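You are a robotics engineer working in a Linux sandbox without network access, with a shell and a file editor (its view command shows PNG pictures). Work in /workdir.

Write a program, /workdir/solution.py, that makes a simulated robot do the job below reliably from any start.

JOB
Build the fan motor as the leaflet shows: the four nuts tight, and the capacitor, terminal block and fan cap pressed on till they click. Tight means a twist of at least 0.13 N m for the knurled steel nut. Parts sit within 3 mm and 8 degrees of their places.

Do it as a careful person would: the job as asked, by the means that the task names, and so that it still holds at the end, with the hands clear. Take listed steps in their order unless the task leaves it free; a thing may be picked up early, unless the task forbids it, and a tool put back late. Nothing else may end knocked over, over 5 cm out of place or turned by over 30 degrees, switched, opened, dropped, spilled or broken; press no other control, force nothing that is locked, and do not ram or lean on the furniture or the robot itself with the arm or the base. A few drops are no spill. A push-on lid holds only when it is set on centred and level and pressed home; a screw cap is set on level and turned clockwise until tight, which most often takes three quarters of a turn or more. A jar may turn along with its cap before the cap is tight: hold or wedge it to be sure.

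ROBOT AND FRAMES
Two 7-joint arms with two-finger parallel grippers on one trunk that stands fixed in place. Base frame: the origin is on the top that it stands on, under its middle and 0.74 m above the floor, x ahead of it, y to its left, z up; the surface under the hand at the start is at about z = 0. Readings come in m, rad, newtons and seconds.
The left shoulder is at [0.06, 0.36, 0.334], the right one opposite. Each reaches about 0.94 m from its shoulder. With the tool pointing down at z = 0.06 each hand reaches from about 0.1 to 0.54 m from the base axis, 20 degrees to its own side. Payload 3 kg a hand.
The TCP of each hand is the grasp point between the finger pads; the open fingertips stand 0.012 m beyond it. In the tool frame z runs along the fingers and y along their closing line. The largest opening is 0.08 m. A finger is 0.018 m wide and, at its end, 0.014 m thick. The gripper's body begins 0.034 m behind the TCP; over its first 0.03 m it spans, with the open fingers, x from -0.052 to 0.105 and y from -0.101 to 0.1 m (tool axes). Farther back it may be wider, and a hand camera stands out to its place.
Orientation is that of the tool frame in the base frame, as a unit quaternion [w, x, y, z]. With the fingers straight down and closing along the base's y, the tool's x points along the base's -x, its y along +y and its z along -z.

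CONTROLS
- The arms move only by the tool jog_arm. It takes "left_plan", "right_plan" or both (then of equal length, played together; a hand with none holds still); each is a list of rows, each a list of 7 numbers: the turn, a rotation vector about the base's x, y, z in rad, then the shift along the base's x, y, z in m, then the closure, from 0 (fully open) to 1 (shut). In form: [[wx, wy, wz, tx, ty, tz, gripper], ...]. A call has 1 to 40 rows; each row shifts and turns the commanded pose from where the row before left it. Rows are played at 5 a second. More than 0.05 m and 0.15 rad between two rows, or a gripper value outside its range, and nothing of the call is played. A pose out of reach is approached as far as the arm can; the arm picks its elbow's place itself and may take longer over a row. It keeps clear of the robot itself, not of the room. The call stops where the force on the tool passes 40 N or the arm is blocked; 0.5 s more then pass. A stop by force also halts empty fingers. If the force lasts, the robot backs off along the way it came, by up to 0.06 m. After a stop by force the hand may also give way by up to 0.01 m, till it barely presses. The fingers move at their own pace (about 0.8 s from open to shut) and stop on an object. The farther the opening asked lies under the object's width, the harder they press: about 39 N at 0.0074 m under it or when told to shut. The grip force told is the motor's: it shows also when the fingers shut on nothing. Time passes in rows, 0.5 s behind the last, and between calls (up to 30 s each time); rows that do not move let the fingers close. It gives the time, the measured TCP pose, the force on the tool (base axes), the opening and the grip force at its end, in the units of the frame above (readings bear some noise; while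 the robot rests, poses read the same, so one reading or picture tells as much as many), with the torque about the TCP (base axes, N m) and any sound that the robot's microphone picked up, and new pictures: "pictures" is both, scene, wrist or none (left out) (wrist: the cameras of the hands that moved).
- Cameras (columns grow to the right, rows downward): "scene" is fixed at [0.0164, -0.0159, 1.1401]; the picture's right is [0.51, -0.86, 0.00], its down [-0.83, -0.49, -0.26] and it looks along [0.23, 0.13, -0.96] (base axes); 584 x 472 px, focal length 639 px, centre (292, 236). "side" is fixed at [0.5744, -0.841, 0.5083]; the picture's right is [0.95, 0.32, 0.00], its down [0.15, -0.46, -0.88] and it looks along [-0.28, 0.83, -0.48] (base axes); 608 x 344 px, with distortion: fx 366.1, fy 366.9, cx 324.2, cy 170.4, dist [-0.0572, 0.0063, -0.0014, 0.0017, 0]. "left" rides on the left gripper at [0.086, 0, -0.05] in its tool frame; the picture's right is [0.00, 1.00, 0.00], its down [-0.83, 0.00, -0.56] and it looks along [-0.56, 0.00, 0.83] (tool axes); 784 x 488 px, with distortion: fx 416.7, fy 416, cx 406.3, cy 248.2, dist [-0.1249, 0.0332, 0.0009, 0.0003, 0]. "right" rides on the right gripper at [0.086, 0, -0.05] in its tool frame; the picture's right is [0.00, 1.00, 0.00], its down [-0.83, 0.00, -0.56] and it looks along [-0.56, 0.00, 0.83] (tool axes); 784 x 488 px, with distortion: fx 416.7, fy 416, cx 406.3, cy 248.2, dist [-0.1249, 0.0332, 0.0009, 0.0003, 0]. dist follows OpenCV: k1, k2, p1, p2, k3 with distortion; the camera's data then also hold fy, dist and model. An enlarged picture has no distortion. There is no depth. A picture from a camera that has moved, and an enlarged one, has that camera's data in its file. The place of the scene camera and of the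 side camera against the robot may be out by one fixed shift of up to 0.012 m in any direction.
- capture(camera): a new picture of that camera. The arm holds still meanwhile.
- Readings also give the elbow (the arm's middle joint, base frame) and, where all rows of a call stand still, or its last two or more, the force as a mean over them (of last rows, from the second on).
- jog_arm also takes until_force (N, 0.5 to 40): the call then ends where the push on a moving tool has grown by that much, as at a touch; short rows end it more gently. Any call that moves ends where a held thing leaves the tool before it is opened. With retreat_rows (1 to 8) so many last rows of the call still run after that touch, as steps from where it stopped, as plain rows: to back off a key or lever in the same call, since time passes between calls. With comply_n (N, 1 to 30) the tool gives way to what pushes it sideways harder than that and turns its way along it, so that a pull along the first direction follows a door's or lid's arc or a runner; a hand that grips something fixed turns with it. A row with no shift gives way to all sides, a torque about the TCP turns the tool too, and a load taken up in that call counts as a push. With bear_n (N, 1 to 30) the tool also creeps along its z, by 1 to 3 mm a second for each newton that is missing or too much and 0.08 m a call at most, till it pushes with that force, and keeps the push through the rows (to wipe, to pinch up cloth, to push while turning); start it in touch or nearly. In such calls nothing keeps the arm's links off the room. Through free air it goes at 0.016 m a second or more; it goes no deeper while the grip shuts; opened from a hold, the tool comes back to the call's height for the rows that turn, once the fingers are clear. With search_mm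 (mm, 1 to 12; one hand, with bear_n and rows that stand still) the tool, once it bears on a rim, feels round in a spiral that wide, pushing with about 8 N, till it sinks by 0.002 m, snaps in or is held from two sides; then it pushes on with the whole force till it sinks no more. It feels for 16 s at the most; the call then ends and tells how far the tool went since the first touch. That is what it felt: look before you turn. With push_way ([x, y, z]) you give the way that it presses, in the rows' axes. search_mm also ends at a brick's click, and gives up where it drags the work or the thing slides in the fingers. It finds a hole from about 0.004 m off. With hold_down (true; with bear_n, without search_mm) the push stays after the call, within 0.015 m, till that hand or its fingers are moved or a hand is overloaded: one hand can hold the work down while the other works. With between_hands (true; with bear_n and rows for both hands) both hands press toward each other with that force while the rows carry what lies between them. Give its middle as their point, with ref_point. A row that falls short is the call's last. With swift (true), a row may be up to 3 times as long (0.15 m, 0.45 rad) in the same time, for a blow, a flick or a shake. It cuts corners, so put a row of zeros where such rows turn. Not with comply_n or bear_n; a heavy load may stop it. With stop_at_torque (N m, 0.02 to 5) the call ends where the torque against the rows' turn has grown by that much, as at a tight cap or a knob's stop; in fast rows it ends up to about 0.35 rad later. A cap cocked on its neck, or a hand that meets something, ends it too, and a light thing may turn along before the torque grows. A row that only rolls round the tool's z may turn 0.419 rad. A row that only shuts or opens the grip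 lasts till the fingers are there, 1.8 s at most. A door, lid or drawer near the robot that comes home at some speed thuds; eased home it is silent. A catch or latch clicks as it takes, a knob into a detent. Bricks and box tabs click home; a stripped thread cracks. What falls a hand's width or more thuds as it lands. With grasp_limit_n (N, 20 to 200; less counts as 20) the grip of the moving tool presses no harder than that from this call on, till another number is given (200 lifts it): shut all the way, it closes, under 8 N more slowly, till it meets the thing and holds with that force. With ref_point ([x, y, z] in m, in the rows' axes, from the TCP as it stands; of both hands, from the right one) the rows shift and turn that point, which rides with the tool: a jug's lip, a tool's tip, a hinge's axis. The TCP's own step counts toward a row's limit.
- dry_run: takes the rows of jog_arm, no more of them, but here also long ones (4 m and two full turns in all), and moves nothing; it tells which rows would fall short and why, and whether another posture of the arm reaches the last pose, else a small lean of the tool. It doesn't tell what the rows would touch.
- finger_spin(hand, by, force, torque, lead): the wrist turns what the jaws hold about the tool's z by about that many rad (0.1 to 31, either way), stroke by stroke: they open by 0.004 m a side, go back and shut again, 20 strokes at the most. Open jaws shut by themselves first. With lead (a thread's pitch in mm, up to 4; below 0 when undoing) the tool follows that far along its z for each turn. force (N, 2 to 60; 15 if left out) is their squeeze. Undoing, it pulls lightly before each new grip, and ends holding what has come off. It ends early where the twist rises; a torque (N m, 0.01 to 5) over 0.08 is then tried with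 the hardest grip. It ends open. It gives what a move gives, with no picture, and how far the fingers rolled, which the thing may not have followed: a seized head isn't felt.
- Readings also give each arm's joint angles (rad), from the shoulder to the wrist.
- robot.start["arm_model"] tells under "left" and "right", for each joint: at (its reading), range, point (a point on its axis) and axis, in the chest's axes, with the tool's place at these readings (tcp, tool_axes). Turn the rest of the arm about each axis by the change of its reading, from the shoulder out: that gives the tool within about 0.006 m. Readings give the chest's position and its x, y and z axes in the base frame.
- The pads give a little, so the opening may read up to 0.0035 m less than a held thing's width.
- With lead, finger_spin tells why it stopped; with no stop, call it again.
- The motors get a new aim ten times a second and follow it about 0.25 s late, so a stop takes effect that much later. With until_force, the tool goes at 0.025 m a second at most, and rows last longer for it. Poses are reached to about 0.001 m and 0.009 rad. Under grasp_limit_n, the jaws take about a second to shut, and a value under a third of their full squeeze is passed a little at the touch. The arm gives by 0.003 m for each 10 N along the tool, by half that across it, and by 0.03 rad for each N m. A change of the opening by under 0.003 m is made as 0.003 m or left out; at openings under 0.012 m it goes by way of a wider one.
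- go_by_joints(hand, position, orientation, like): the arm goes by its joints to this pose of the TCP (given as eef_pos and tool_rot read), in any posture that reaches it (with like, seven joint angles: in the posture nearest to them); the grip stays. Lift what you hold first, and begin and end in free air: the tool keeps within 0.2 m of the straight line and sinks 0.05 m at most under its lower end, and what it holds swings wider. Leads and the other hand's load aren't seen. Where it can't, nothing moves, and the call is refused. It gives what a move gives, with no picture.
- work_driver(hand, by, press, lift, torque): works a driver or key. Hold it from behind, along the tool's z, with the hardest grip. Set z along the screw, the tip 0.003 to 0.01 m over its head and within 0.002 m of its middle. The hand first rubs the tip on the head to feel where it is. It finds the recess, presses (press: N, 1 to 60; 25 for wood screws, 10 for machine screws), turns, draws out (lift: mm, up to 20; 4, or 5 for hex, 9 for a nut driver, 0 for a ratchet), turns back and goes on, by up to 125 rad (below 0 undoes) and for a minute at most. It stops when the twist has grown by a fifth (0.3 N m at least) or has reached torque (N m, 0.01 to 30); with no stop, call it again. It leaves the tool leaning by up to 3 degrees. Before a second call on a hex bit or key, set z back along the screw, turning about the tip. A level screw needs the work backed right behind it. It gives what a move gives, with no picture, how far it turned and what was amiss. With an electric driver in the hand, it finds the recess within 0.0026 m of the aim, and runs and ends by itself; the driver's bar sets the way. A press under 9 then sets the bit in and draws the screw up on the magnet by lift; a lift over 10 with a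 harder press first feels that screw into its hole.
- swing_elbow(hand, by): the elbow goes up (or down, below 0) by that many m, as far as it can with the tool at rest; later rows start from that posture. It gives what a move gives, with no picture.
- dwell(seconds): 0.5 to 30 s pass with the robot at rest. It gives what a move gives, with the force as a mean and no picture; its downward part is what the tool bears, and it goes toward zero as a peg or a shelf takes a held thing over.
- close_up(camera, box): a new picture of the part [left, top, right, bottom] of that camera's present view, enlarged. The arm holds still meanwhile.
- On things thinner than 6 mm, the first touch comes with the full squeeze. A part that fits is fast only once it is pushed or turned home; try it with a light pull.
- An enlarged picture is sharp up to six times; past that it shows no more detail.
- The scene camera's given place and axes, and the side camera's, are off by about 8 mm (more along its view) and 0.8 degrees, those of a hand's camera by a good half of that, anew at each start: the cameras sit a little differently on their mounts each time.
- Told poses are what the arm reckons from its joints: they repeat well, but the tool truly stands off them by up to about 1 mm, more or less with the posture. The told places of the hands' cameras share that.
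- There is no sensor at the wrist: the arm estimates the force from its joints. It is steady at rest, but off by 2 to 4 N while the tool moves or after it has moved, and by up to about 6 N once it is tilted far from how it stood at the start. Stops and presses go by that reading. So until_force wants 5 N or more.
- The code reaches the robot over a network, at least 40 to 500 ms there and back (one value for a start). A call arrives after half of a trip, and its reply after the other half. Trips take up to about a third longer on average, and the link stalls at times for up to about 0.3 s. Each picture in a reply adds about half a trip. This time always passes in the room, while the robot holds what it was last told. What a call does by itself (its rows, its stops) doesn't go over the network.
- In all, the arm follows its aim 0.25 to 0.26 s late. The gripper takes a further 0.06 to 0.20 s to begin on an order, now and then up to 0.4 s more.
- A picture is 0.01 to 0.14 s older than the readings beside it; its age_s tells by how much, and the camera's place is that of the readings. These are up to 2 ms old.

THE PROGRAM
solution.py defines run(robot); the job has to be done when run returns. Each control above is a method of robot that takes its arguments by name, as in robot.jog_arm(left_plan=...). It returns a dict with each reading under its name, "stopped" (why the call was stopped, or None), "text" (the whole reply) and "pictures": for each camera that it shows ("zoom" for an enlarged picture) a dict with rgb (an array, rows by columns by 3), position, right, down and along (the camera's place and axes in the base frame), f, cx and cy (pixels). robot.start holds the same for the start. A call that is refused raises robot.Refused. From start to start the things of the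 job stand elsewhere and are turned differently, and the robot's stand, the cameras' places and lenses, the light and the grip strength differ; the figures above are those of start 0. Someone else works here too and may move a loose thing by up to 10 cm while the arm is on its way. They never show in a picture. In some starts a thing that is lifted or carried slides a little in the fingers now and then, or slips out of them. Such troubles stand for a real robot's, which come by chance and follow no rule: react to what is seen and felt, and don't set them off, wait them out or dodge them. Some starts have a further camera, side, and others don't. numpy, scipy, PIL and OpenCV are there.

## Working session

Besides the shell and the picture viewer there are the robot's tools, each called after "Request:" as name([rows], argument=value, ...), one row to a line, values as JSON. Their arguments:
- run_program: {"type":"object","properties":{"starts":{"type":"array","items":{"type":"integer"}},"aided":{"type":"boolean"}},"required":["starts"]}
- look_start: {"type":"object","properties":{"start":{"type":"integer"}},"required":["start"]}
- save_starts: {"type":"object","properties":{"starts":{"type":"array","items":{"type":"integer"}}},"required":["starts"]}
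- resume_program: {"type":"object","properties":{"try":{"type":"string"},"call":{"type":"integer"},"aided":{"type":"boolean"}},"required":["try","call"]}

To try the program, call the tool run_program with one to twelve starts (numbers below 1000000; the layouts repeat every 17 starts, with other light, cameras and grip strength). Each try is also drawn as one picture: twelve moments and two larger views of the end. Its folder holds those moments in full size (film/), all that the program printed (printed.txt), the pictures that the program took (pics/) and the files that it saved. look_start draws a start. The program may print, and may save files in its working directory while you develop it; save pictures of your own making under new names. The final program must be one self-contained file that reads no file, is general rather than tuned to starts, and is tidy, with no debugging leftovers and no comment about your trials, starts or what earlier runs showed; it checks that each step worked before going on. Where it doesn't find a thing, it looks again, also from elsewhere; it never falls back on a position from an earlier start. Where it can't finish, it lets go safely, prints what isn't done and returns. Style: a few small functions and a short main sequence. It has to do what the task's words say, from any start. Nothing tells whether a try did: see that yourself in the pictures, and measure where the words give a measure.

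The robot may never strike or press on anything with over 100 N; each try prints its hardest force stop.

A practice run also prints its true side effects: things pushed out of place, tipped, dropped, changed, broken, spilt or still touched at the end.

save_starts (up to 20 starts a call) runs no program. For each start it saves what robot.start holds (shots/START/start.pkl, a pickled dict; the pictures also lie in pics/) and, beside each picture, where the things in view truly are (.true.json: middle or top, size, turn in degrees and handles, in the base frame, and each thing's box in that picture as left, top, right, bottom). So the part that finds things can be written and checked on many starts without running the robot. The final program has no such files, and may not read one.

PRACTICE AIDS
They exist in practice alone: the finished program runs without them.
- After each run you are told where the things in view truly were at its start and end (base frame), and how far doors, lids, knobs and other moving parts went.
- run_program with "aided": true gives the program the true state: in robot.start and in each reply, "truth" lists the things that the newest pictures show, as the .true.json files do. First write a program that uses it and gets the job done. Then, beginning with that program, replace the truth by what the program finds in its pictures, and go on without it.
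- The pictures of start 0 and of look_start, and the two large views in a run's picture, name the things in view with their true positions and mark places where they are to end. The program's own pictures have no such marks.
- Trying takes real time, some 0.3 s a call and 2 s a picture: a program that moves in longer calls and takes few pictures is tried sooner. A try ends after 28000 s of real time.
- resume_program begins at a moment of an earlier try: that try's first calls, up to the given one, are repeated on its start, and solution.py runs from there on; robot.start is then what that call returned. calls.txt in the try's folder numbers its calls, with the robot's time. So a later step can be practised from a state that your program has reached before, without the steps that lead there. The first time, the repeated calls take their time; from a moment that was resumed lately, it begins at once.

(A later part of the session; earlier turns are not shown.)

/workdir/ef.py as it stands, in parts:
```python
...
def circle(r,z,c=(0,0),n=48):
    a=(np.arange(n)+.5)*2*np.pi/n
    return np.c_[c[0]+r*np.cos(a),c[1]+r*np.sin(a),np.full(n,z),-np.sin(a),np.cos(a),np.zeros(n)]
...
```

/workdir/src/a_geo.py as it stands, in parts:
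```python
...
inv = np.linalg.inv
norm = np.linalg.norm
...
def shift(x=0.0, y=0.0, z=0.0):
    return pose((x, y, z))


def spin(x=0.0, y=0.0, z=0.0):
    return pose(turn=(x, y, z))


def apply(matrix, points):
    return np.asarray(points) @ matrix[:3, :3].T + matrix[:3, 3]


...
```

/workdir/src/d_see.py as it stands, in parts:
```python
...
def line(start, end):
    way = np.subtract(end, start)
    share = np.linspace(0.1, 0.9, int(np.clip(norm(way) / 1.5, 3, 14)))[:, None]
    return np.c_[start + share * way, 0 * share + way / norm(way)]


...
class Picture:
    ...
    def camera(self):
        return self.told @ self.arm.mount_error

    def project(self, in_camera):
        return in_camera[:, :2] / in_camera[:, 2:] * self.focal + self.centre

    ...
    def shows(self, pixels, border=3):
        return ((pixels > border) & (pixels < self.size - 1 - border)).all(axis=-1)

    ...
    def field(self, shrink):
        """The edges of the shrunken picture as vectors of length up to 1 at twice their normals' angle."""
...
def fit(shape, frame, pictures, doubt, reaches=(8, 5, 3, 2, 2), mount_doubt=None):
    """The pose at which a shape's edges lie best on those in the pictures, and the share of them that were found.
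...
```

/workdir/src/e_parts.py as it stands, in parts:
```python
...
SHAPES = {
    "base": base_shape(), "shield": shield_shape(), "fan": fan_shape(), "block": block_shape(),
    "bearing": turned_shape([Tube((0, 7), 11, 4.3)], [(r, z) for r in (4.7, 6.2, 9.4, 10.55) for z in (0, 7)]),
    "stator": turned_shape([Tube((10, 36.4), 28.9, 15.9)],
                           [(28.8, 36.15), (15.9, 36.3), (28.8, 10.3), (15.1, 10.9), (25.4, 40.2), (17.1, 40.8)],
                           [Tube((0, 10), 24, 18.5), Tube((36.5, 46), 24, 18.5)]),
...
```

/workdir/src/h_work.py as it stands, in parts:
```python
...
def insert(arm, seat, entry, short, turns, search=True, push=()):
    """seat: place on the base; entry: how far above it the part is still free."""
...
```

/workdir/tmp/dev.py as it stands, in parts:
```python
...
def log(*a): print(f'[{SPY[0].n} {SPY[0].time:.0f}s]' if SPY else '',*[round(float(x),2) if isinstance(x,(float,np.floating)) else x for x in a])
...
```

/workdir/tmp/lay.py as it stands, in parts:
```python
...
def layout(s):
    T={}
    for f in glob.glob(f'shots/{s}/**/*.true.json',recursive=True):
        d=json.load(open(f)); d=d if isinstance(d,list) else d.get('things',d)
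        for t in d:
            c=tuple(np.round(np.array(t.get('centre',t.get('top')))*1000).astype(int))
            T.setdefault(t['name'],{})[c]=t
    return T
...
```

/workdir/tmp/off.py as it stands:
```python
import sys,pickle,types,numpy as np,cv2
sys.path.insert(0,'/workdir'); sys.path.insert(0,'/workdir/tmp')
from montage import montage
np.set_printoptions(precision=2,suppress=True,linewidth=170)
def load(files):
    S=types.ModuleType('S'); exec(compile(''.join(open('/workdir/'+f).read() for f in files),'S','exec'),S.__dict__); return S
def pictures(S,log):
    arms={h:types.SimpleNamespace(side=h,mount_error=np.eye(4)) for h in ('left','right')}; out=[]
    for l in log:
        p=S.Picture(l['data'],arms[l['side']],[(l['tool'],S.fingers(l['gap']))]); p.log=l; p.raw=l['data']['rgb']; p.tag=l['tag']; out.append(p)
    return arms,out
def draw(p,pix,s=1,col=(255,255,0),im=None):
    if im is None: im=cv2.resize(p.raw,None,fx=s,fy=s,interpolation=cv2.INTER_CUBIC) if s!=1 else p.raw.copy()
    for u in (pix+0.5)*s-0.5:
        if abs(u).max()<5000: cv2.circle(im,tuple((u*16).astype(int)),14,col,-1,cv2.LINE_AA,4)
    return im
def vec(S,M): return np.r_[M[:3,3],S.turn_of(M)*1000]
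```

Request:
resume_program(try="021_start2", call=319, aided=true)

```text
start 2: the program ran to its end; ended at 844 s after 60 calls; force stops 0; side effects: fm nut is still touched; picture: runs/025_start2/film.png
truly, at the start (base frame, m): motor base middle [0.36, 0.09, 0.041], turned -98.0 degrees; ball bearing middle [0.35, 0.385, 0.017], turned -90.0 degrees; ball bearing middle [0.35, 0.305, 0.017], turned -90.0 degrees; small wound stator middle [0.394, 0.563, 0.023], turned 147.0 degrees; rotor middle [0.547, 0.369, 0.052], turned -83.0 degrees; distance sleeve middle [0.27, 0.435, 0.034], turned -90.0 degrees; distance sleeve middle [0.27, 0.375, 0.034], turned -90.0 degrees; distance sleeve middle [0.27, 0.315, 0.034], turned -90.0 degrees; distance sleeve middle [0.27, 0.255, 0.034], turned -90.0 degrees; end shield middle [0.421, -0.118, 0.015], turned 78.0 degrees; white fan middle [0.423, -0.291, 0.014], turned 134.0 degrees; knurled steel nut middle [0.227, 0.135, 0.007], turned 74.0 degrees; knurled steel nut middle [0.307, -0.274, 0.013], turned 29.0 degrees; knurled steel nut middle [0.17, -0.18, 0.007], turned -167.0 degrees; knurled steel nut middle [0.265, -0.26, 0.013], turned -90.0 degrees; capacitor middle [0.214, -0.16, 0.012], turned -174.0 degrees
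truly, at the end (base frame, m): motor base middle [0.358, 0.091, 0.041], turned -97.0 degrees; ball bearing middle [0.362, 0.126, 0.083], turned -157.0 degrees; small wound stator middle [0.363, 0.126, 0.041], turned 57.0 degrees; rotor middle [0.363, 0.126, 0.067], turned -110.0 degrees; distance sleeve middle [0.333, 0.164, 0.04], turned 8.0 degrees; distance sleeve middle [0.401, 0.156, 0.04], turned 8.0 degrees; distance sleeve middle [0.325, 0.097, 0.04], turned -7.0 degrees; distance sleeve middle [0.392, 0.088, 0.04], turned 128.0 degrees; end shield middle [0.362, 0.126, 0.077], turned 83.0 degrees; white fan middle [0.423, -0.291, 0.014], turned 134.0 degrees; knurled steel nut middle [0.333, 0.164, 0.079], turned 14.0 degrees; knurled steel nut middle [0.307, -0.274, 0.013], turned 29.0 degrees; knurled steel nut middle [0.17, -0.18, 0.007], turned -167.0 degrees; knurled steel nut middle [0.265, -0.26, 0.013], turned -90.0 degrees; capacitor middle [0.214, -0.16, 0.012], turned -174.0 degrees; green terminal block middle [0.266, -0.202, 0.013], turned -136.0 degrees
ngers rolled: 0.314
   > 355 finger_spin strokes: 2
   > 355 finger_spin stopped: the twist at the wrist rose to the torque asked for
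   > 356 capture taken
[356 740s] SPIN 3 60 {'torque': 0.17} the twist at the wrist rose to the torque asked for [-0.14, 0.23, 0.0] 88.7 1.43 [(0.079, 15.0), (0.041, -97.0)]
   > 357 finger_spin fingers rolled: 1.082
   > 357 finger_spin strokes: 3
   > 357 finger_spin stopped: the twist at the wrist rose to the torque asked for
   > 358 capture taken
[358 765s] SPIN 3 60 {'torque': 0.17} the twist at the wrist rose to the torque asked for [-0.21, -0.03, -0.16] 88.6 0.76 [(0.079, 14.0), (0.041, -97.0)]
   > 359 finger_spin fingers rolled: 3.002
   > 359 finger_spin strokes: 3
   > 360 capture taken
[360 784s] SPIN 3 60 {'torque': 0.25} None [0.0, 0.25, 0.0] 88.2 1.55 [(0.079, 12.0), (0.041, -97.0)]
   > 361 finger_spin fingers rolled: 3.002
   > 361 finger_spin strokes: 4
   > 362 capture taken
[362 823s] SPIN 3 60 {} None [-0.13, 0.11, -0.07] 88.9 1.35 [(0.079, 11.0), (0.041, -97.0)]
[363 824s] -0.05 0.65 [0.04, 0.3, -0.09] 0.1 2.78 [(0.079, 11.0), (0.041, -97.0)] 1.3
[364 825s] -0.05 0.65 [0.16, 0.21, -0.02] 0.0 2.83 [(0.079, 11.0), (0.041, -97.0)] 1.26
[365 827s] -0.05 0.65 [0.09, 0.34, 0.01] 0.1 2.88 [(0.079, 11.0), (0.041, -97.0)] 1.22
[366 828s] -0.05 0.65 [0.04, 0.31, -0.23] 0.1 2.92 [(0.079, 11.0), (0.041, -97.0)] 1.18
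[367 830s] 0 1 [0.06, 0.32, -0.22] 29.5 2.92 [(0.079, 11.0), (0.041, -97.0)] 1.18
[368 831s] -0.03 1 [0.1, 0.33, -0.13] 28.9 2.95 [(0.079, 11.0), (0.041, -97.0)] 1.15
[369 832s] -0.03 1 [-0.07, 0.36, -0.15] 29.2 2.98 [(0.079, 11.0), (0.041, -97.0)] 1.12
[370 833s] -0.03 1 [-0.04, 0.21, -0.06] 29.4 3.01 [(0.079, 11.0), (0.041, -97.0)] 1.1
[371 834s] -0.03 1 [0.06, 0.06, -0.09] 29.1 3.04 [(0.079, 12.0), (0.041, -97.0)] 1.07
[372 836s] -0.03 1 [0.08, 0.05, -0.02] 29.0 3.07 [(0.079, 12.0), (0.041, -97.0)] 1.04
[373 837s] -0.03 1 [-0.01, -0.01, -0.04] 28.9 3.11 [(0.079, 12.0), (0.041, -97.0)] 1.02
[374 838s] -0.03 1 [0.13, 0.02, 0.01] 28.9 3.13 [(0.079, 12.0), (0.041, -97.0)] 0.99
[375 839s] -0.03 1 [-0.01, 0.16, 0.04] 29.5 -3.12 [(0.079, 12.0), (0.041, -97.0)] 0.97
[376 840s] -0.03 1 [0.05, 0.27, -0.19] 29.2 -3.09 [(0.079, 13.0), (0.041, -97.0)] 0.94
[377 842s] -0.03 1 [0.06, 0.38, -0.04] 28.9 -3.06 [(0.079, 13.0), (0.041, -97.0)] 0.92
[378 843s] -0.03 1 [0.0, 0.42, -0.08] 28.9 -3.03 [(0.079, 14.0), (0.041, -97.0)] 0.89
[379 844s] -0.03 1 [-0.04, 0.45, -0.11] 29.1 -3.0 [(0.079, 14.0), (0.041, -97.0)] 0.86
```

```bash
cd /workdir; cat runs/025_start2/printed.txt | grep -v strokes | cut -c1-230
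```

```text
   > 321 finger_spin fingers rolled: 14.992
   > 322 capture taken
[322 484s] SPIN 15 5 {'lead': 0.8} None [-0.17, 0.17, -0.06] 91.7 0.57 [(0.082, -100.0), (0.041, -97.0)]
   > 323 finger_spin fingers rolled: 14.992
   > 324 capture taken
[324 543s] SPIN 15 5 {'lead': 0.8} None [-0.04, -0.03, -0.15] 90.8 -0.06 [(0.08, 129.0), (0.041, -97.0)]
   > 325 finger_spin fingers rolled: 6.004
   > 326 capture taken
[326 570s] SPIN 6 5 {'lead': 0.8} None [-0.04, 0.08, -0.11] 90.3 -0.31 [(0.08, 147.0), (0.041, -97.0)]
   > 327 finger_spin fingers rolled: 2.862
   > 328 capture taken
   > 329 finger_spin fingers rolled: 2.007
   > 330 capture taken
[330 628s] SPIN 2 5 {} None [0.04, 0.24, 0.1] 88.8 1.85 [(0.079, 19.0), (0.041, -97.0)]
   > 331 finger_spin fingers rolled: 2.007
   > 332 capture taken
[332 649s] SPIN 2 10 {} None [0.11, 0.24, 0.03] 88.6 1.76 [(0.079, 18.0), (0.041, -97.0)]
   > 333 finger_spin fingers rolled: 2.007
   > 334 capture taken
[334 670s] SPIN 2 15 {} None [0.14, 0.37, 0.06] 88.9 1.53 [(0.079, 18.0), (0.041, -97.0)]
   > 335 finger_spin fingers rolled: 2.007
   > 336 capture taken
[336 703s] SPIN 2 22 {} None [-0.09, 0.23, -0.24] 88.8 1.46 [(0.079, 17.0), (0.041, -97.0)]
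[ 1.26  0.51 -0.17  2.05  0.13  0.62  1.46]
[338 706s] 0.05 0.65 [-0.06, 0.05, -0.02] 0.0 -2.45 [(0.079, 17.0), (0.041, -97.0)] 0.46
[339 707s] 0.05 0.65 [-0.05, 0.1, 0.02] 0.1 -2.5 [(0.079, 17.0), (0.041, -97.0)] 0.51
[340 708s] 0.05 0.65 [-0.04, 0.16, 0.07] 0.1 -2.55 [(0.079, 17.0), (0.041, -97.0)] 0.55
[341 710s] 0.05 0.65 [-0.08, 0.04, -0.13] 0.1 -2.6 [(0.079, 17.0), (0.041, -97.0)] 0.59
[342 711s] 0 1 [-0.05, 0.07, -0.15] 29.1 -2.6 [(0.079, 17.0), (0.041, -97.0)] 0.59
[343 712s] 0.05 1 [-0.12, 0.39, 0.11] 29.2 -2.65 [(0.079, 17.0), (0.041, -97.0)] 0.64
[344 714s] 0.05 1 [-0.19, 0.28, 0.11] 29.1 -2.69 [(0.079, 17.0), (0.041, -97.0)] 0.67
[345 715s] 0.05 1 [0.01, 0.33, 0.01] 28.8 -2.75 [(0.079, 16.0), (0.041, -97.0)] 0.72
[346 716s] 0.05 1 [-0.01, 0.43, 0.03] 29.2 -2.79 [(0.079, 16.0), (0.041, -97.0)] 0.76
[347 717s] 0.05 1 [-0.03, 0.3, -0.07] 29.0 -2.85 [(0.079, 16.0), (0.041, -97.0)] 0.8
[348 718s] 0.05 1 [-0.12, 0.39, -0.09] 29.0 -2.9 [(0.079, 16.0), (0.041, -97.0)] 0.84
[349 720s] 0.05 1 [-0.04, 0.29, -0.27] 29.1 -2.95 [(0.079, 16.0), (0.041, -97.0)] 0.9
[350 721s] 0.05 1 [0.06, 0.39, -0.14] 28.8 -3.0 [(0.079, 16.0), (0.041, -97.0)] 0.94
[351 722s] 0 0.65 [0.04, 0.4, 0.02] 0.0 -3.0 [(0.079, 16.0), (0.041, -97.0)] 0.94
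[352 724s] 0.05 0.65 [0.02, 0.38, -0.05] 0.1 -3.05 [(0.079, 16.0), (0.041, -97.0)] 0.99
[353 725s] 0.05 0.65 [-0.05, 0.4, 0.02] 0.1 -3.1 [(0.079, 16.0), (0.041, -97.0)] 1.03
[354 726s] 0.05 0.65 [-0.12, 0.36, -0.06] 0.0 3.14 [(0.079, 16.0), (0.041, -97.0)] 1.08
   > 355 finger_spin fingers rolled: 0.314
   > 355 finger_spin stopped: the twist at the wrist rose to the torque asked for
   > 356 capture taken
[356 740s] SPIN 3 60 {'torque': 0.17} the twist at the wrist rose to the torque asked for [-0.14, 0.23, 0.0] 88.7 1.43 [(0.079, 15.0), (0.041, -97.0)]
   > 357 finger_spin fingers rolled: 1.082
   > 357 finger_spin stopped: the twist at the wrist rose to the torque asked for
   > 358 capture taken
[358 765s] SPIN 3 60 {'torque': 0.17} the twist at the wrist rose to the torque asked for [-0.21, -0.03, -0.16] 88.6 0.76 [(0.079, 14.0), (0.041, -97.0)]
   > 359 finger_spin fingers rolled: 3.002
   > 360 capture taken
[360 784s] SPIN 3 60 {'torque': 0.25} None [0.0, 0.25, 0.0] 88.2 1.55 [(0.079, 12.0), (0.041, -97.0)]
   > 361 finger_spin fingers rolled: 3.002
   > 362 capture taken
[362 823s] SPIN 3 60 {} None [-0.13, 0.11, -0.07] 88.9 1.35 [(0.079, 11.0), (0.041, -97.0)]
[363 824s] -0.05 0.65 [0.04, 0.3, -0.09] 0.1 2.78 [(0.079, 11.0), (0.041, -97.0)] 1.3
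[364 825s] -0.05 0.65 [0.16, 0.21, -0.02] 0.0 2.83 [(0.079, 11.0), (0.041, -97.0)] 1.26
[365 827s] -0.05 0.65 [0.09, 0.34, 0.01] 0.1 2.88 [(0.079, 11.0), (0.041, -97.0)] 1.22
[366 828s] -0.05 0.65 [0.04, 0.31, -0.23] 0.1 2.92 [(0.079, 11.0), (0.041, -97.0)] 1.18
[367 830s] 0 1 [0.06, 0.32, -0.22] 29.5 2.92 [(0.079, 11.0), (0.041, -97.0)] 1.18
[368 831s] -0.03 1 [0.1, 0.33, -0.13] 28.9 2.95 [(0.079, 11.0), (0.041, -97.0)] 1.15
[369 832s] -0.03 1 [-0.07, 0.36, -0.15] 29.2 2.98 [(0.079, 11.0), (0.041, -97.0)] 1.12
[370 833s] -0.03 1 [-0.04, 0.21, -0.06] 29.4 3.01 [(0.079, 11.0), (0.041, -97.0)] 1.1
[371 834s] -0.03 1 [0.06, 0.06, -0.09] 29.1 3.04 [(0.079, 12.0), (0.041, -97.0)] 1.07
[372 836s] -0.03 1 [0.08, 0.05, -0.02] 29.0 3.07 [(0.079, 12.0), (0.041, -97.0)] 1.04
[373 837s] -0.03 1 [-0.01, -0.01, -0.04] 28.9 3.11 [(0.079, 12.0), (0.041, -97.0)] 1.02
[374 838s] -0.03 1 [0.13, 0.02, 0.01] 28.9 3.13 [(0.079, 12.0), (0.041, -97.0)] 0.99
[375 839s] -0.03 1 [-0.01, 0.16, 0.04] 29.5 -3.12 [(0.079, 12.0), (0.041, -97.0)] 0.97
[376 840s] -0.03 1 [0.05, 0.27, -0.19] 29.2 -3.09 [(0.079, 13.0), (0.041, -97.0)] 0.94
[377 842s] -0.03 1 [0.06, 0.38, -0.04] 28.9 -3.06 [(0.079, 13.0), (0.041, -97.0)] 0.92
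[378 843s] -0.03 1 [0.0, 0.42, -0.08] 28.9 -3.03 [(0.079, 14.0), (0.041, -97.0)] 0.89
[379 844s] -0.03 1 [-0.04, 0.45, -0.11] 29.1 -3.0 [(0.079, 14.0), (0.041, -97.0)] 0.86
```

```bash
cd /workdir; grep -n "327\|328" runs/025_start2/printed.txt | cut -c1-330
cat > tmp/s1.py <<'EOF'
import sys; sys.path.insert(0,'tmp')
from off import *
S=load(['src/a_geo.py','src/b_solid.py','src/c_arm.py','src/d_see.py','src/e_parts.py'])
st=int(sys.argv[1]); log=pickle.load(open(f'runs/010_start{st}/log.pkl','rb'))
print(type(log), [ (l['tag'],l['side']) for l in log][:20], log[0].keys(), log[0]['data']['f'],log[0]['data']['rgb'].shape)
arms,P=pictures(S,log)
ims=[p.raw for p in P if p.tag=='survey']
im=np.vstack([np.hstack(ims[i:i+2]) for i in range(0,8,2)])
cv2.imwrite('tmp/m.png',im[...,::-1])
EOF
python3 tmp/s1.py 5; cat tmp/lay.py
```

```text
13:   > 327 finger_spin fingers rolled: 2.862
14:   > 327 finger_spin strokes: 6
15:   > 327 finger_spin stopped: it turns too hard, or the strokes slip, at about 0.19 N m
16:   > 328 capture taken
17:[328 612s] SPIN 6 5 {'lead': 0.8} it turns too hard, or the strokes slip, at about 0.19 N m [-0.01, 0.02, 0.05] 88.7 0.06 [(0.079, 20.0), (0.041, -97.0)]
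<class 'list'> [('survey', 'right'), ('survey', 'right'), ('survey', 'right'), ('survey', 'right'), ('base', 'right'), ('base', 'right'), ('base', 'right'), ('base', 'right'), ('base', 'right'), ('survey', 'left'), ('survey', 'left'), ('survey', 'left'), ('survey', 'left'), ('base', 'left'), ('base', 'left'), ('base', 'left'), ('base', 'left'), ('base', 'left')] dict_keys(['tag', 'side', 'data', 'tool', 'gap', 'frame']) 367.8 (488, 784, 3)
import json,glob,numpy as np
def layout(s):
    T={}
    for f in glob.glob(f'shots/{s}/**/*.true.json',recursive=True):
        d=json.load(open(f)); d=d if isinstance(d,list) else d.get('things',d)
        for t in d:
            c=tuple(np.round(np.array(t.get('centre',t.get('top')))*1000).astype(int))
            T.setdefault(t['name'],{})[c]=t
    return T
if __name__=='__main__':
  for s in range(17):
    T=layout(s)
    print(s,'; '.join(k.split()[-1]+' '+' '.join('%d,%d,%d'%c for c in v) for k,v in T.items()))
```

View /workdir/tmp/m.png

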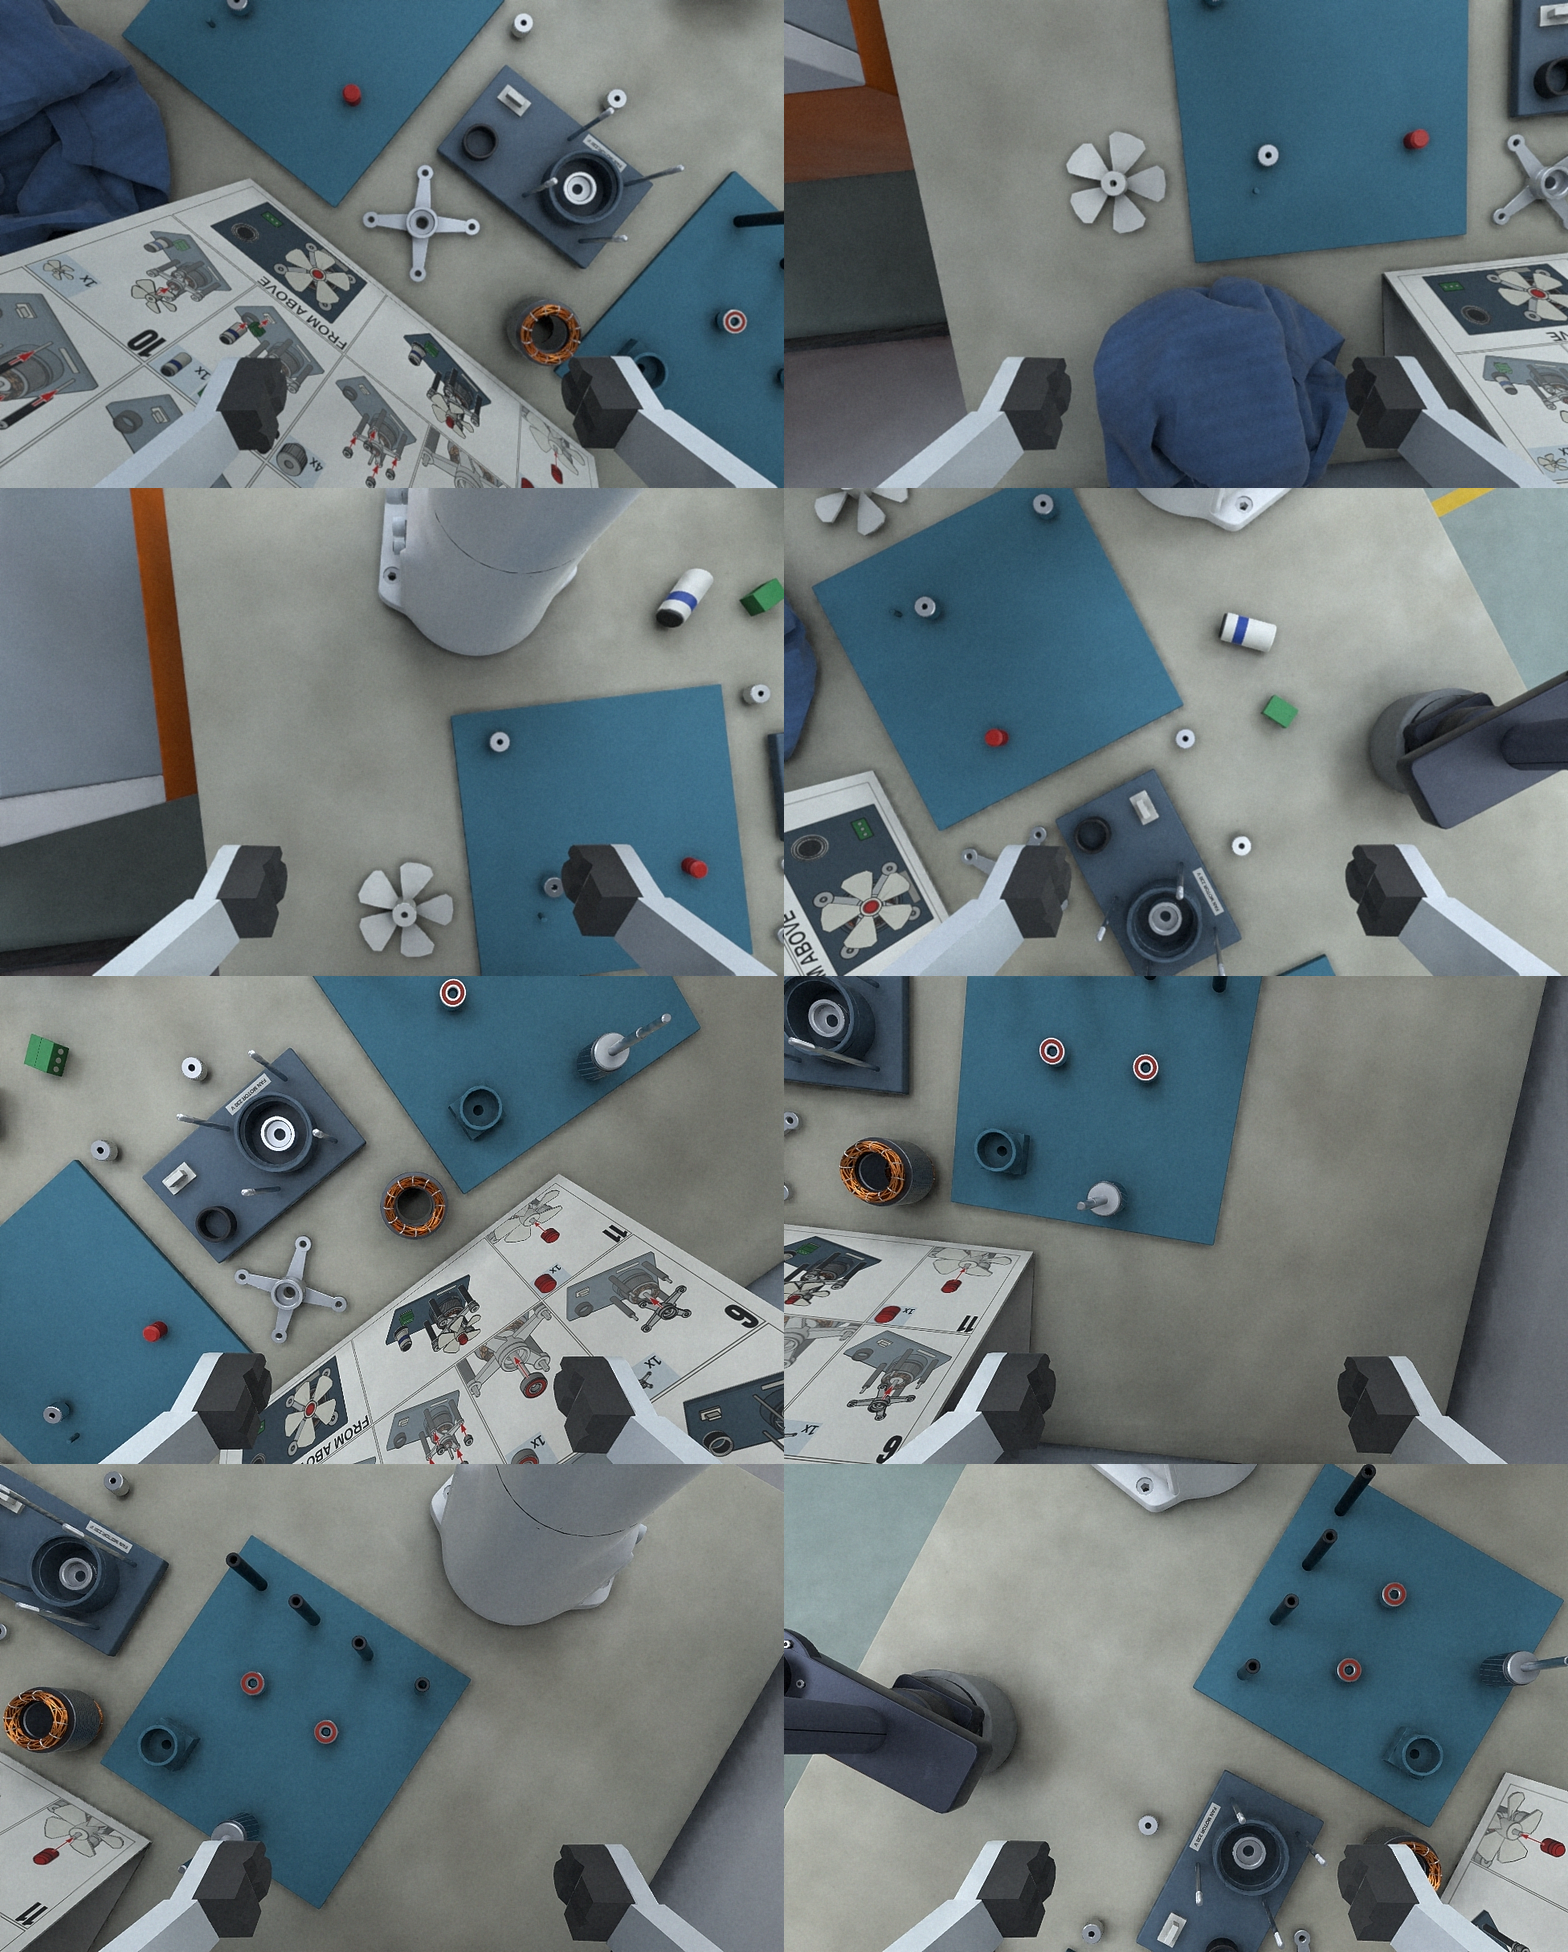

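```bash
cd /workdir && cat > tmp/s2.py <<'EOF'
import sys; sys.path.insert(0,'tmp')
from off import *
import lay
S=load(['src/a_geo.py','src/b_solid.py','src/c_arm.py','src/d_see.py','src/e_parts.py'])
M={}
for st in (0,1,3,4,5,7,9,12,13,15):
    log=pickle.load(open(f'runs/010_start{st}/log.pkl','rb')); arms,P=pictures(S,log)
    t=list(lay.layout(st)['motor base'].values())[0]; c=np.array(t['centre'])*1000
    f0=S.shift(c[0],c[1],0)@S.spin(z=np.radians(t['yaw']))
    for h in arms:
        ps=[p for p in P if p.tag=='base' and p.arm.side==h]
        f,sc=S.fit(S.SHAPES['base'],f0,ps,(3,3,1,.003,.003,.02),(24,16,12,8,5,3,2,2),(4,4,6,.012,.012,.012))
        print(st,h,len(ps),round(sc,2),vec(S,f),vec(S,arms[h].mount_error))
    M[st]={h:a.mount_error for h,a in arms.items()}
    print('   sleeves',sorted(lay.layout(st)['distance sleeve']))
pickle.dump(M,open('tmp/mounts10.pkl','wb'))
EOF
python3 tmp/s2.py | sed 's/np.int64//g'
```

```text
0 left 5 0.89 [  357.43    75.84    -0.67     2.87     0.33 -1469.  ] [ 1.03  3.24 -5.88 -3.09  0.83 -9.98]
0 right 5 0.32 [  357.6     75.04     0.6      0.96    -2.59 -1474.92] [ -1.16  -2.72  -1.63  -2.85 -10.5    6.05]
   sleeves [((252), (417), (34)), ((255), (357), (34)), ((257), (297), (34)), ((260), (237), (34))]
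1 left 5 0.86 [  290.27    51.56    -0.59     4.41     2.29 -1427.64] [ 0.7   0.81 -3.53 -9.89 -5.83 -1.42]
1 right 5 0.8 [  291.37    50.26    -1.18     4.25    -0.15 -1428.83] [-0.55  5.3  -0.72  7.15  2.56  0.11]
   sleeves [((197), (211), (34)), ((201), (271), (34)), ((205), (331), (34)), ((209), (391), (34))]
3 left 5 0.6 [  339.92    90.56    -0.96     0.59    -0.32 -1567.38] [ 5.57  0.83  7.02 -3.07 -4.42 -0.13]
3 right 5 0.83 [  339.74    90.33     0.01     0.49     1.04 -1571.57] [  4.46   1.58 -13.36  -1.91   1.14  -7.24]
   sleeves [((270), (255), (34)), ((270), (315), (34)), ((270), (375), (34)), ((270), (435), (34))]
4 left 5 0.88 [  270.28    90.51    -1.13     1.95    -1.03 -1653.16] [ 5.47  0.49 -2.46 -3.89 -3.37 -2.9 ]
4 right 5 0.83 [  269.74    89.77    -0.14     1.59    -2.04 -1652.57] [-0.5  -1.64 -5.37  2.59  5.11 -2.46]
   sleeves [((205), (430), (34)), ((206), (370), (34)), ((208), (310), (34)), ((210), (250), (34))]
5 left 5 0.89 [  290.15    -9.78    -0.29     1.71    -0.58 -1570.94] [-0.66 -2.66 -1.52  4.17 -4.89 -9.87]
5 right 5 0.85 [  290.2     -9.75     0.27     1.49     0.56 -1575.13] [-5.32  1.93 -4.14 -0.55  7.26  2.65]
   sleeves [((212), (167), (34)), ((215), (227), (34)), ((218), (287), (34)), ((222), (347), (34))]
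7 left 5 0.86 [  366.59   -96.78    -0.7      0.65    -1.79 -1672.74] [  1.89   2.49  -2.89 -15.55   0.49  -4.45]
7 right 5 0.82 [  366.66   -97.76     0.17     0.52    -1.31 -1673.15] [-2.81  1.04  0.48  6.91 -3.19  7.52]
   sleeves [((270), (55), (34)), ((270), (115), (34)), ((270), (175), (34)), ((270), (235), (34))]
9 left 5 0.82 [  276.86    46.13    -0.42    -1.36     0.58 -1527.94] [ 4.41  1.51  0.7  -5.75  7.21  7.51]
9 right 5 0.84 [  276.43    45.32    -0.33    -1.5     -0.56 -1531.16] [ 1.07  0.34  4.59  5.12 -1.24  1.41]
   sleeves [((220), (205), (34)), ((220), (265), (34)), ((220), (325), (34)), ((220), (385), (34))]
12 left 5 0.83 [  343.24    85.68    -1.36     0.57     1.01 -1578.22] [-0.57  1.16 -3.64 -4.21  6.26 -4.56]
12 right 5 0.83 [  343.3     86.08    -0.67     0.58    -0.04 -1579.88] [ 1.95  0.53  1.12 -3.36 -6.55 -3.58]
   sleeves [((270), (255), (34)), ((270), (315), (34)), ((270), (375), (34)), ((270), (435), (34))]
13 left 5 0.86 [  364.03     4.48    -1.14    -1.06    -1.47 -1425.8 ] [-1.95  0.26 -5.37 -3.52 -5.54  5.24]
13 right 5 0.87 [  363.81     5.07     0.41    -0.34    -1.19 -1427.74] [ 3.63  0.83 -1.65 -9.19 -0.9   7.97]
   sleeves [((238), (193), (34)), ((243), (253), (34)), ((249), (312), (34)), ((255), (372), (34))]
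15 left 5 0.8 [  353.39    89.07    -0.05    -0.89    -1.29 -1595.38] [  1.88   2.84 -15.59   0.61   2.35   7.91]
15 right 5 0.82 [  353.81    89.68    -0.6     -0.61    -1.24 -1587.84] [-2.47  3.9  -1.05  5.73  0.31  2.51]
   sleeves [((256), (411), (34)), ((262), (471), (34))]
```

```bash
cd /workdir && cat > tmp/s3.py <<'EOF'
import sys; sys.path.insert(0,'tmp')
from off import *
S=load(['src/a_geo.py','src/b_solid.py','src/c_arm.py','src/d_see.py','src/e_parts.py'])
M=pickle.load(open('tmp/mounts10.pkl','rb'))
def get(st):
    log=pickle.load(open(f'runs/010_start{st}/log.pkl','rb')); arms,P=pictures(S,log)
    for h in arms: arms[h].mount_error=M[st][h]
    return arms,P
def mosaic(P,z=0,res=2):
    X,Y=np.meshgrid(np.arange(720,-80,-res),np.arange(700,-700,-res),indexing='ij'); pts=np.c_[X.ravel(),Y.ravel(),0*X.ravel()+z]
    best=np.full(len(pts),9.); out=np.zeros((len(pts),3),np.uint8)
    for p in P:
        c=S.apply(S.inv(p.camera),pts); u=p.project(c); ok=p.shows(u)&(c[:,2]>0)&~((u[:,1]>335)&(abs(u[:,0]-420)>100))
        d=np.where(ok,S.norm(pts[:,:2]-p.camera[:2,3],axis=1)/1000,9); m=d<best; best[m]=d[m]
        out[m]=p.raw[u[m,1].round().astype(int),u[m,0].round().astype(int)]
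    im=out.reshape(*X.shape,3).copy()
    for x in range(0,720,100): cv2.line(im,(0,(720-x)//res),(12,(720-x)//res),(255,255,0)); 
    for x in range(0,720,100):
        for y in range(-600,700,100): cv2.circle(im,((700-y)//res,(720-x)//res),1,(255,255,0),-1)
    return im
if __name__=='__main__':
    ims=[]
    for st in M:
        arms,P=get(st); im=mosaic([p for p in P if p.tag=='survey']); cv2.putText(im,str(st),(20,20),0,.7,(255,0,0),2); ims.append(im)
    im=np.vstack([np.hstack(ims[i:i+2]) for i in range(0,10,2)])
    cv2.imwrite('tmp/m.png',im[...,::-1])
EOF
python3 tmp/s3.py
```

```text
(no output)
```

View /workdir/tmp/m.png

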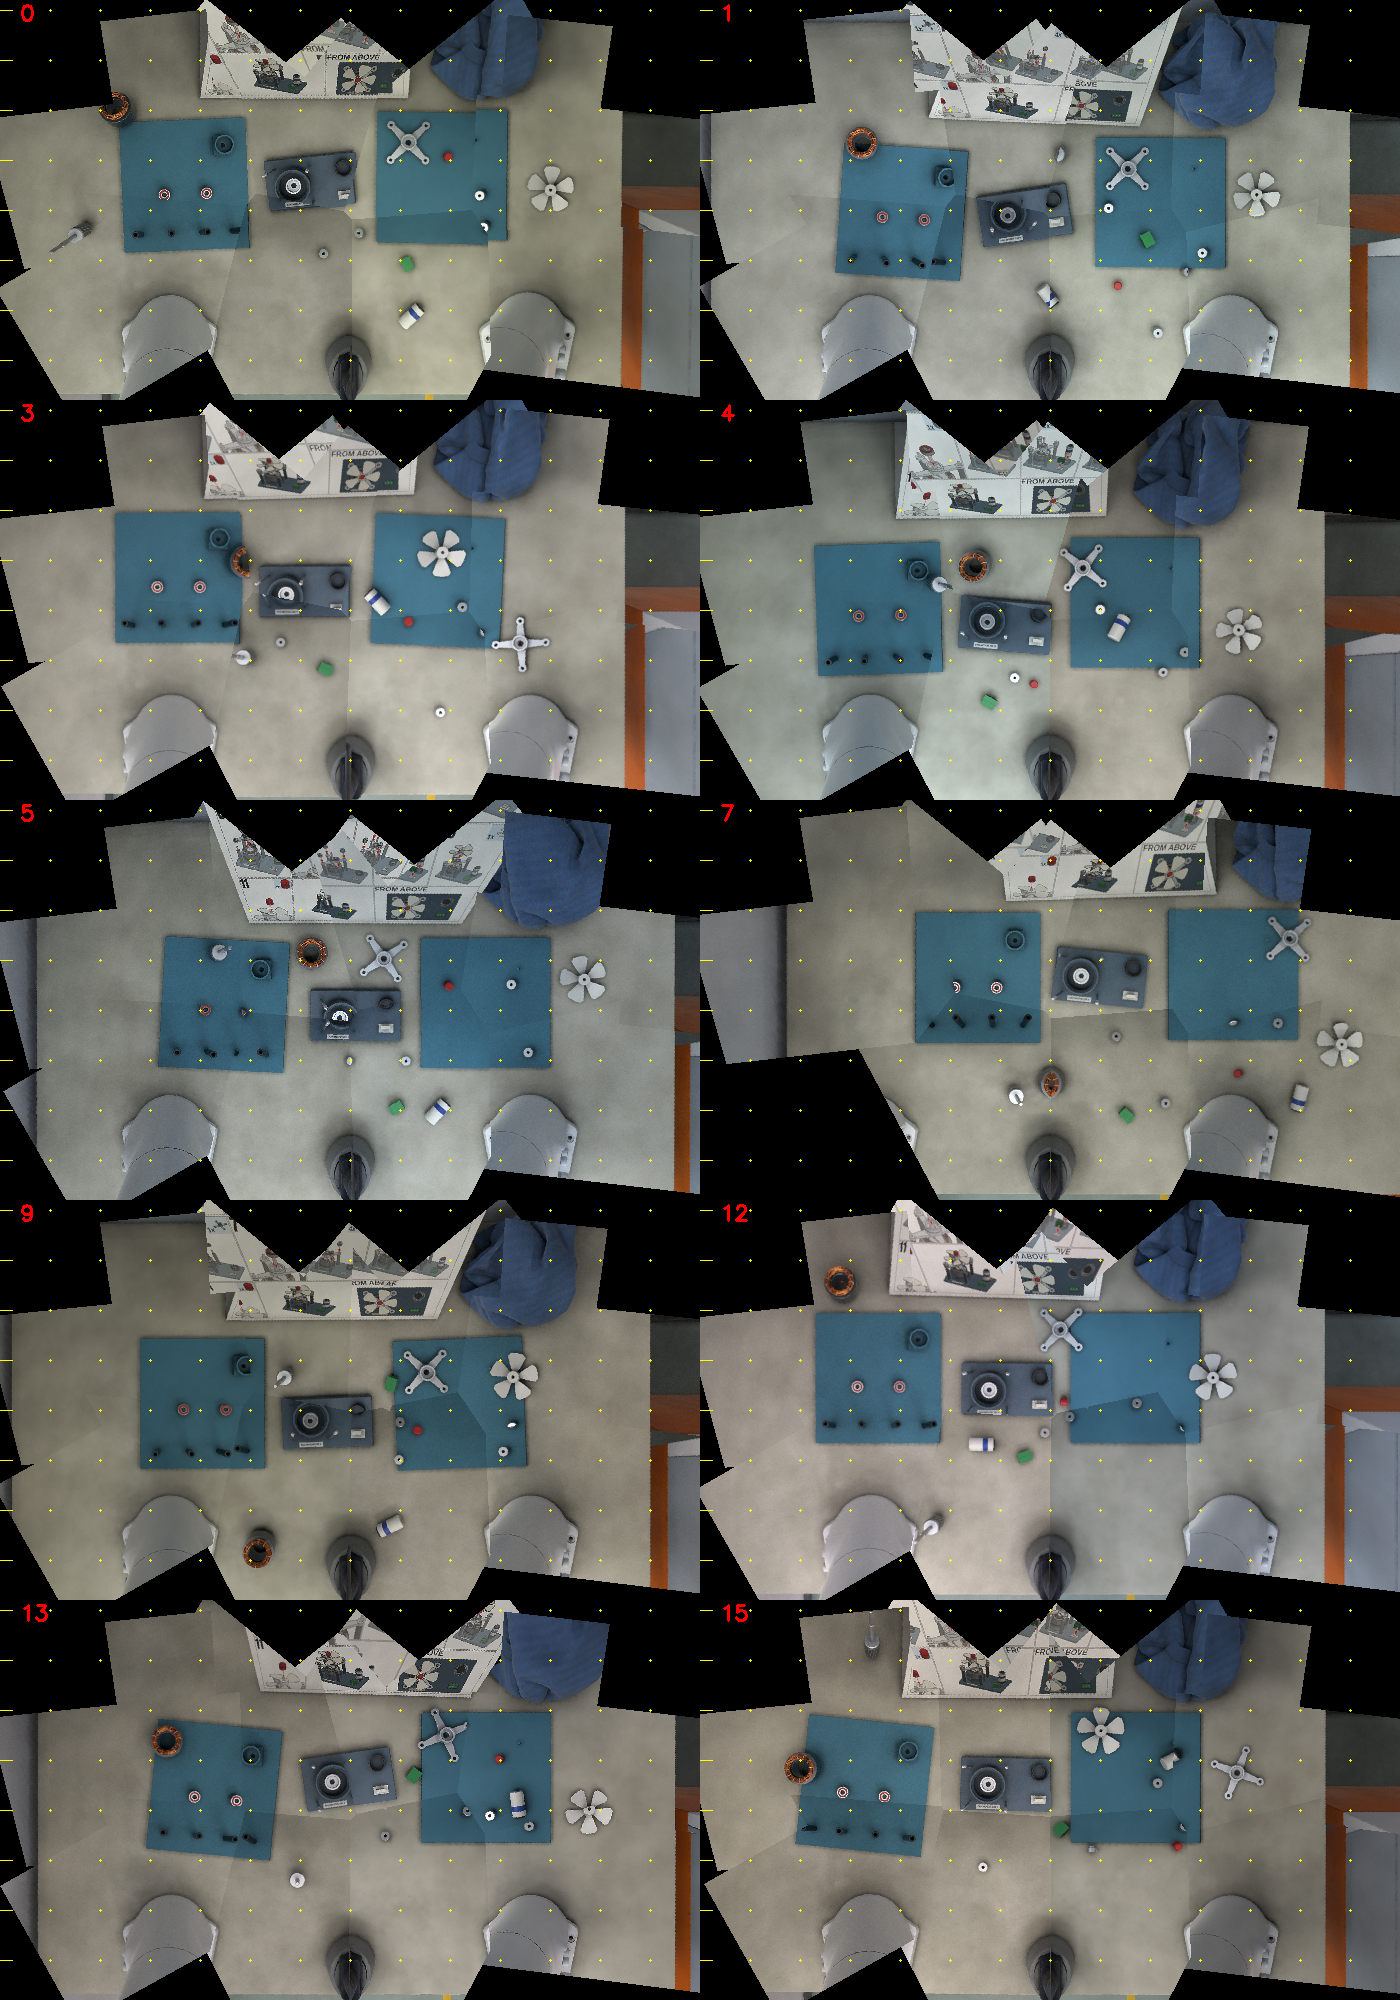

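```bash
cd /workdir && cat > tmp/s4.py <<'EOF'
import sys; sys.path.insert(0,'tmp')
from s3 import *
def seeds(p):
    f=p.field(2); s=S.norm(f,axis=2); f=f*s[...,None]; s=s*s
    m=cv2.GaussianBlur(s,(0,0),3)-S.norm(cv2.GaussianBlur(f,(0,0),3),axis=2)
    pk=(m==cv2.dilate(m,np.ones((11,11))))&(m>0.1)
    return np.argwhere(pk)[:,::-1]*2,m
ims=[]
for st,idx in ((5,(0,3,6)),(7,(3,7)),(9,(2,)),(12,(7,)),(0,(5,))):
    arms,P=get(st); P=[p for p in P if p.tag=='survey']
    for i in idx:
        if i>=len(P): i=-1
        sd,m=seeds(P[i]); im=P[i].raw.copy()
        for u in sd: cv2.circle(im,tuple(map(int,u)),3,(255,255,0),-1); cv2.putText(im,'%d'%(100*m[u[1]//2,u[0]//2]),(int(u[0])+5,int(u[1])),0,.45,(255,0,255),1)
        ims.append(im)
im=np.vstack([np.hstack(ims[i:i+2]) for i in range(0,8,2)]); cv2.imwrite('tmp/m.png',im[...,::-1])
EOF
python3 tmp/s4.py
```

```text
(no output)
```

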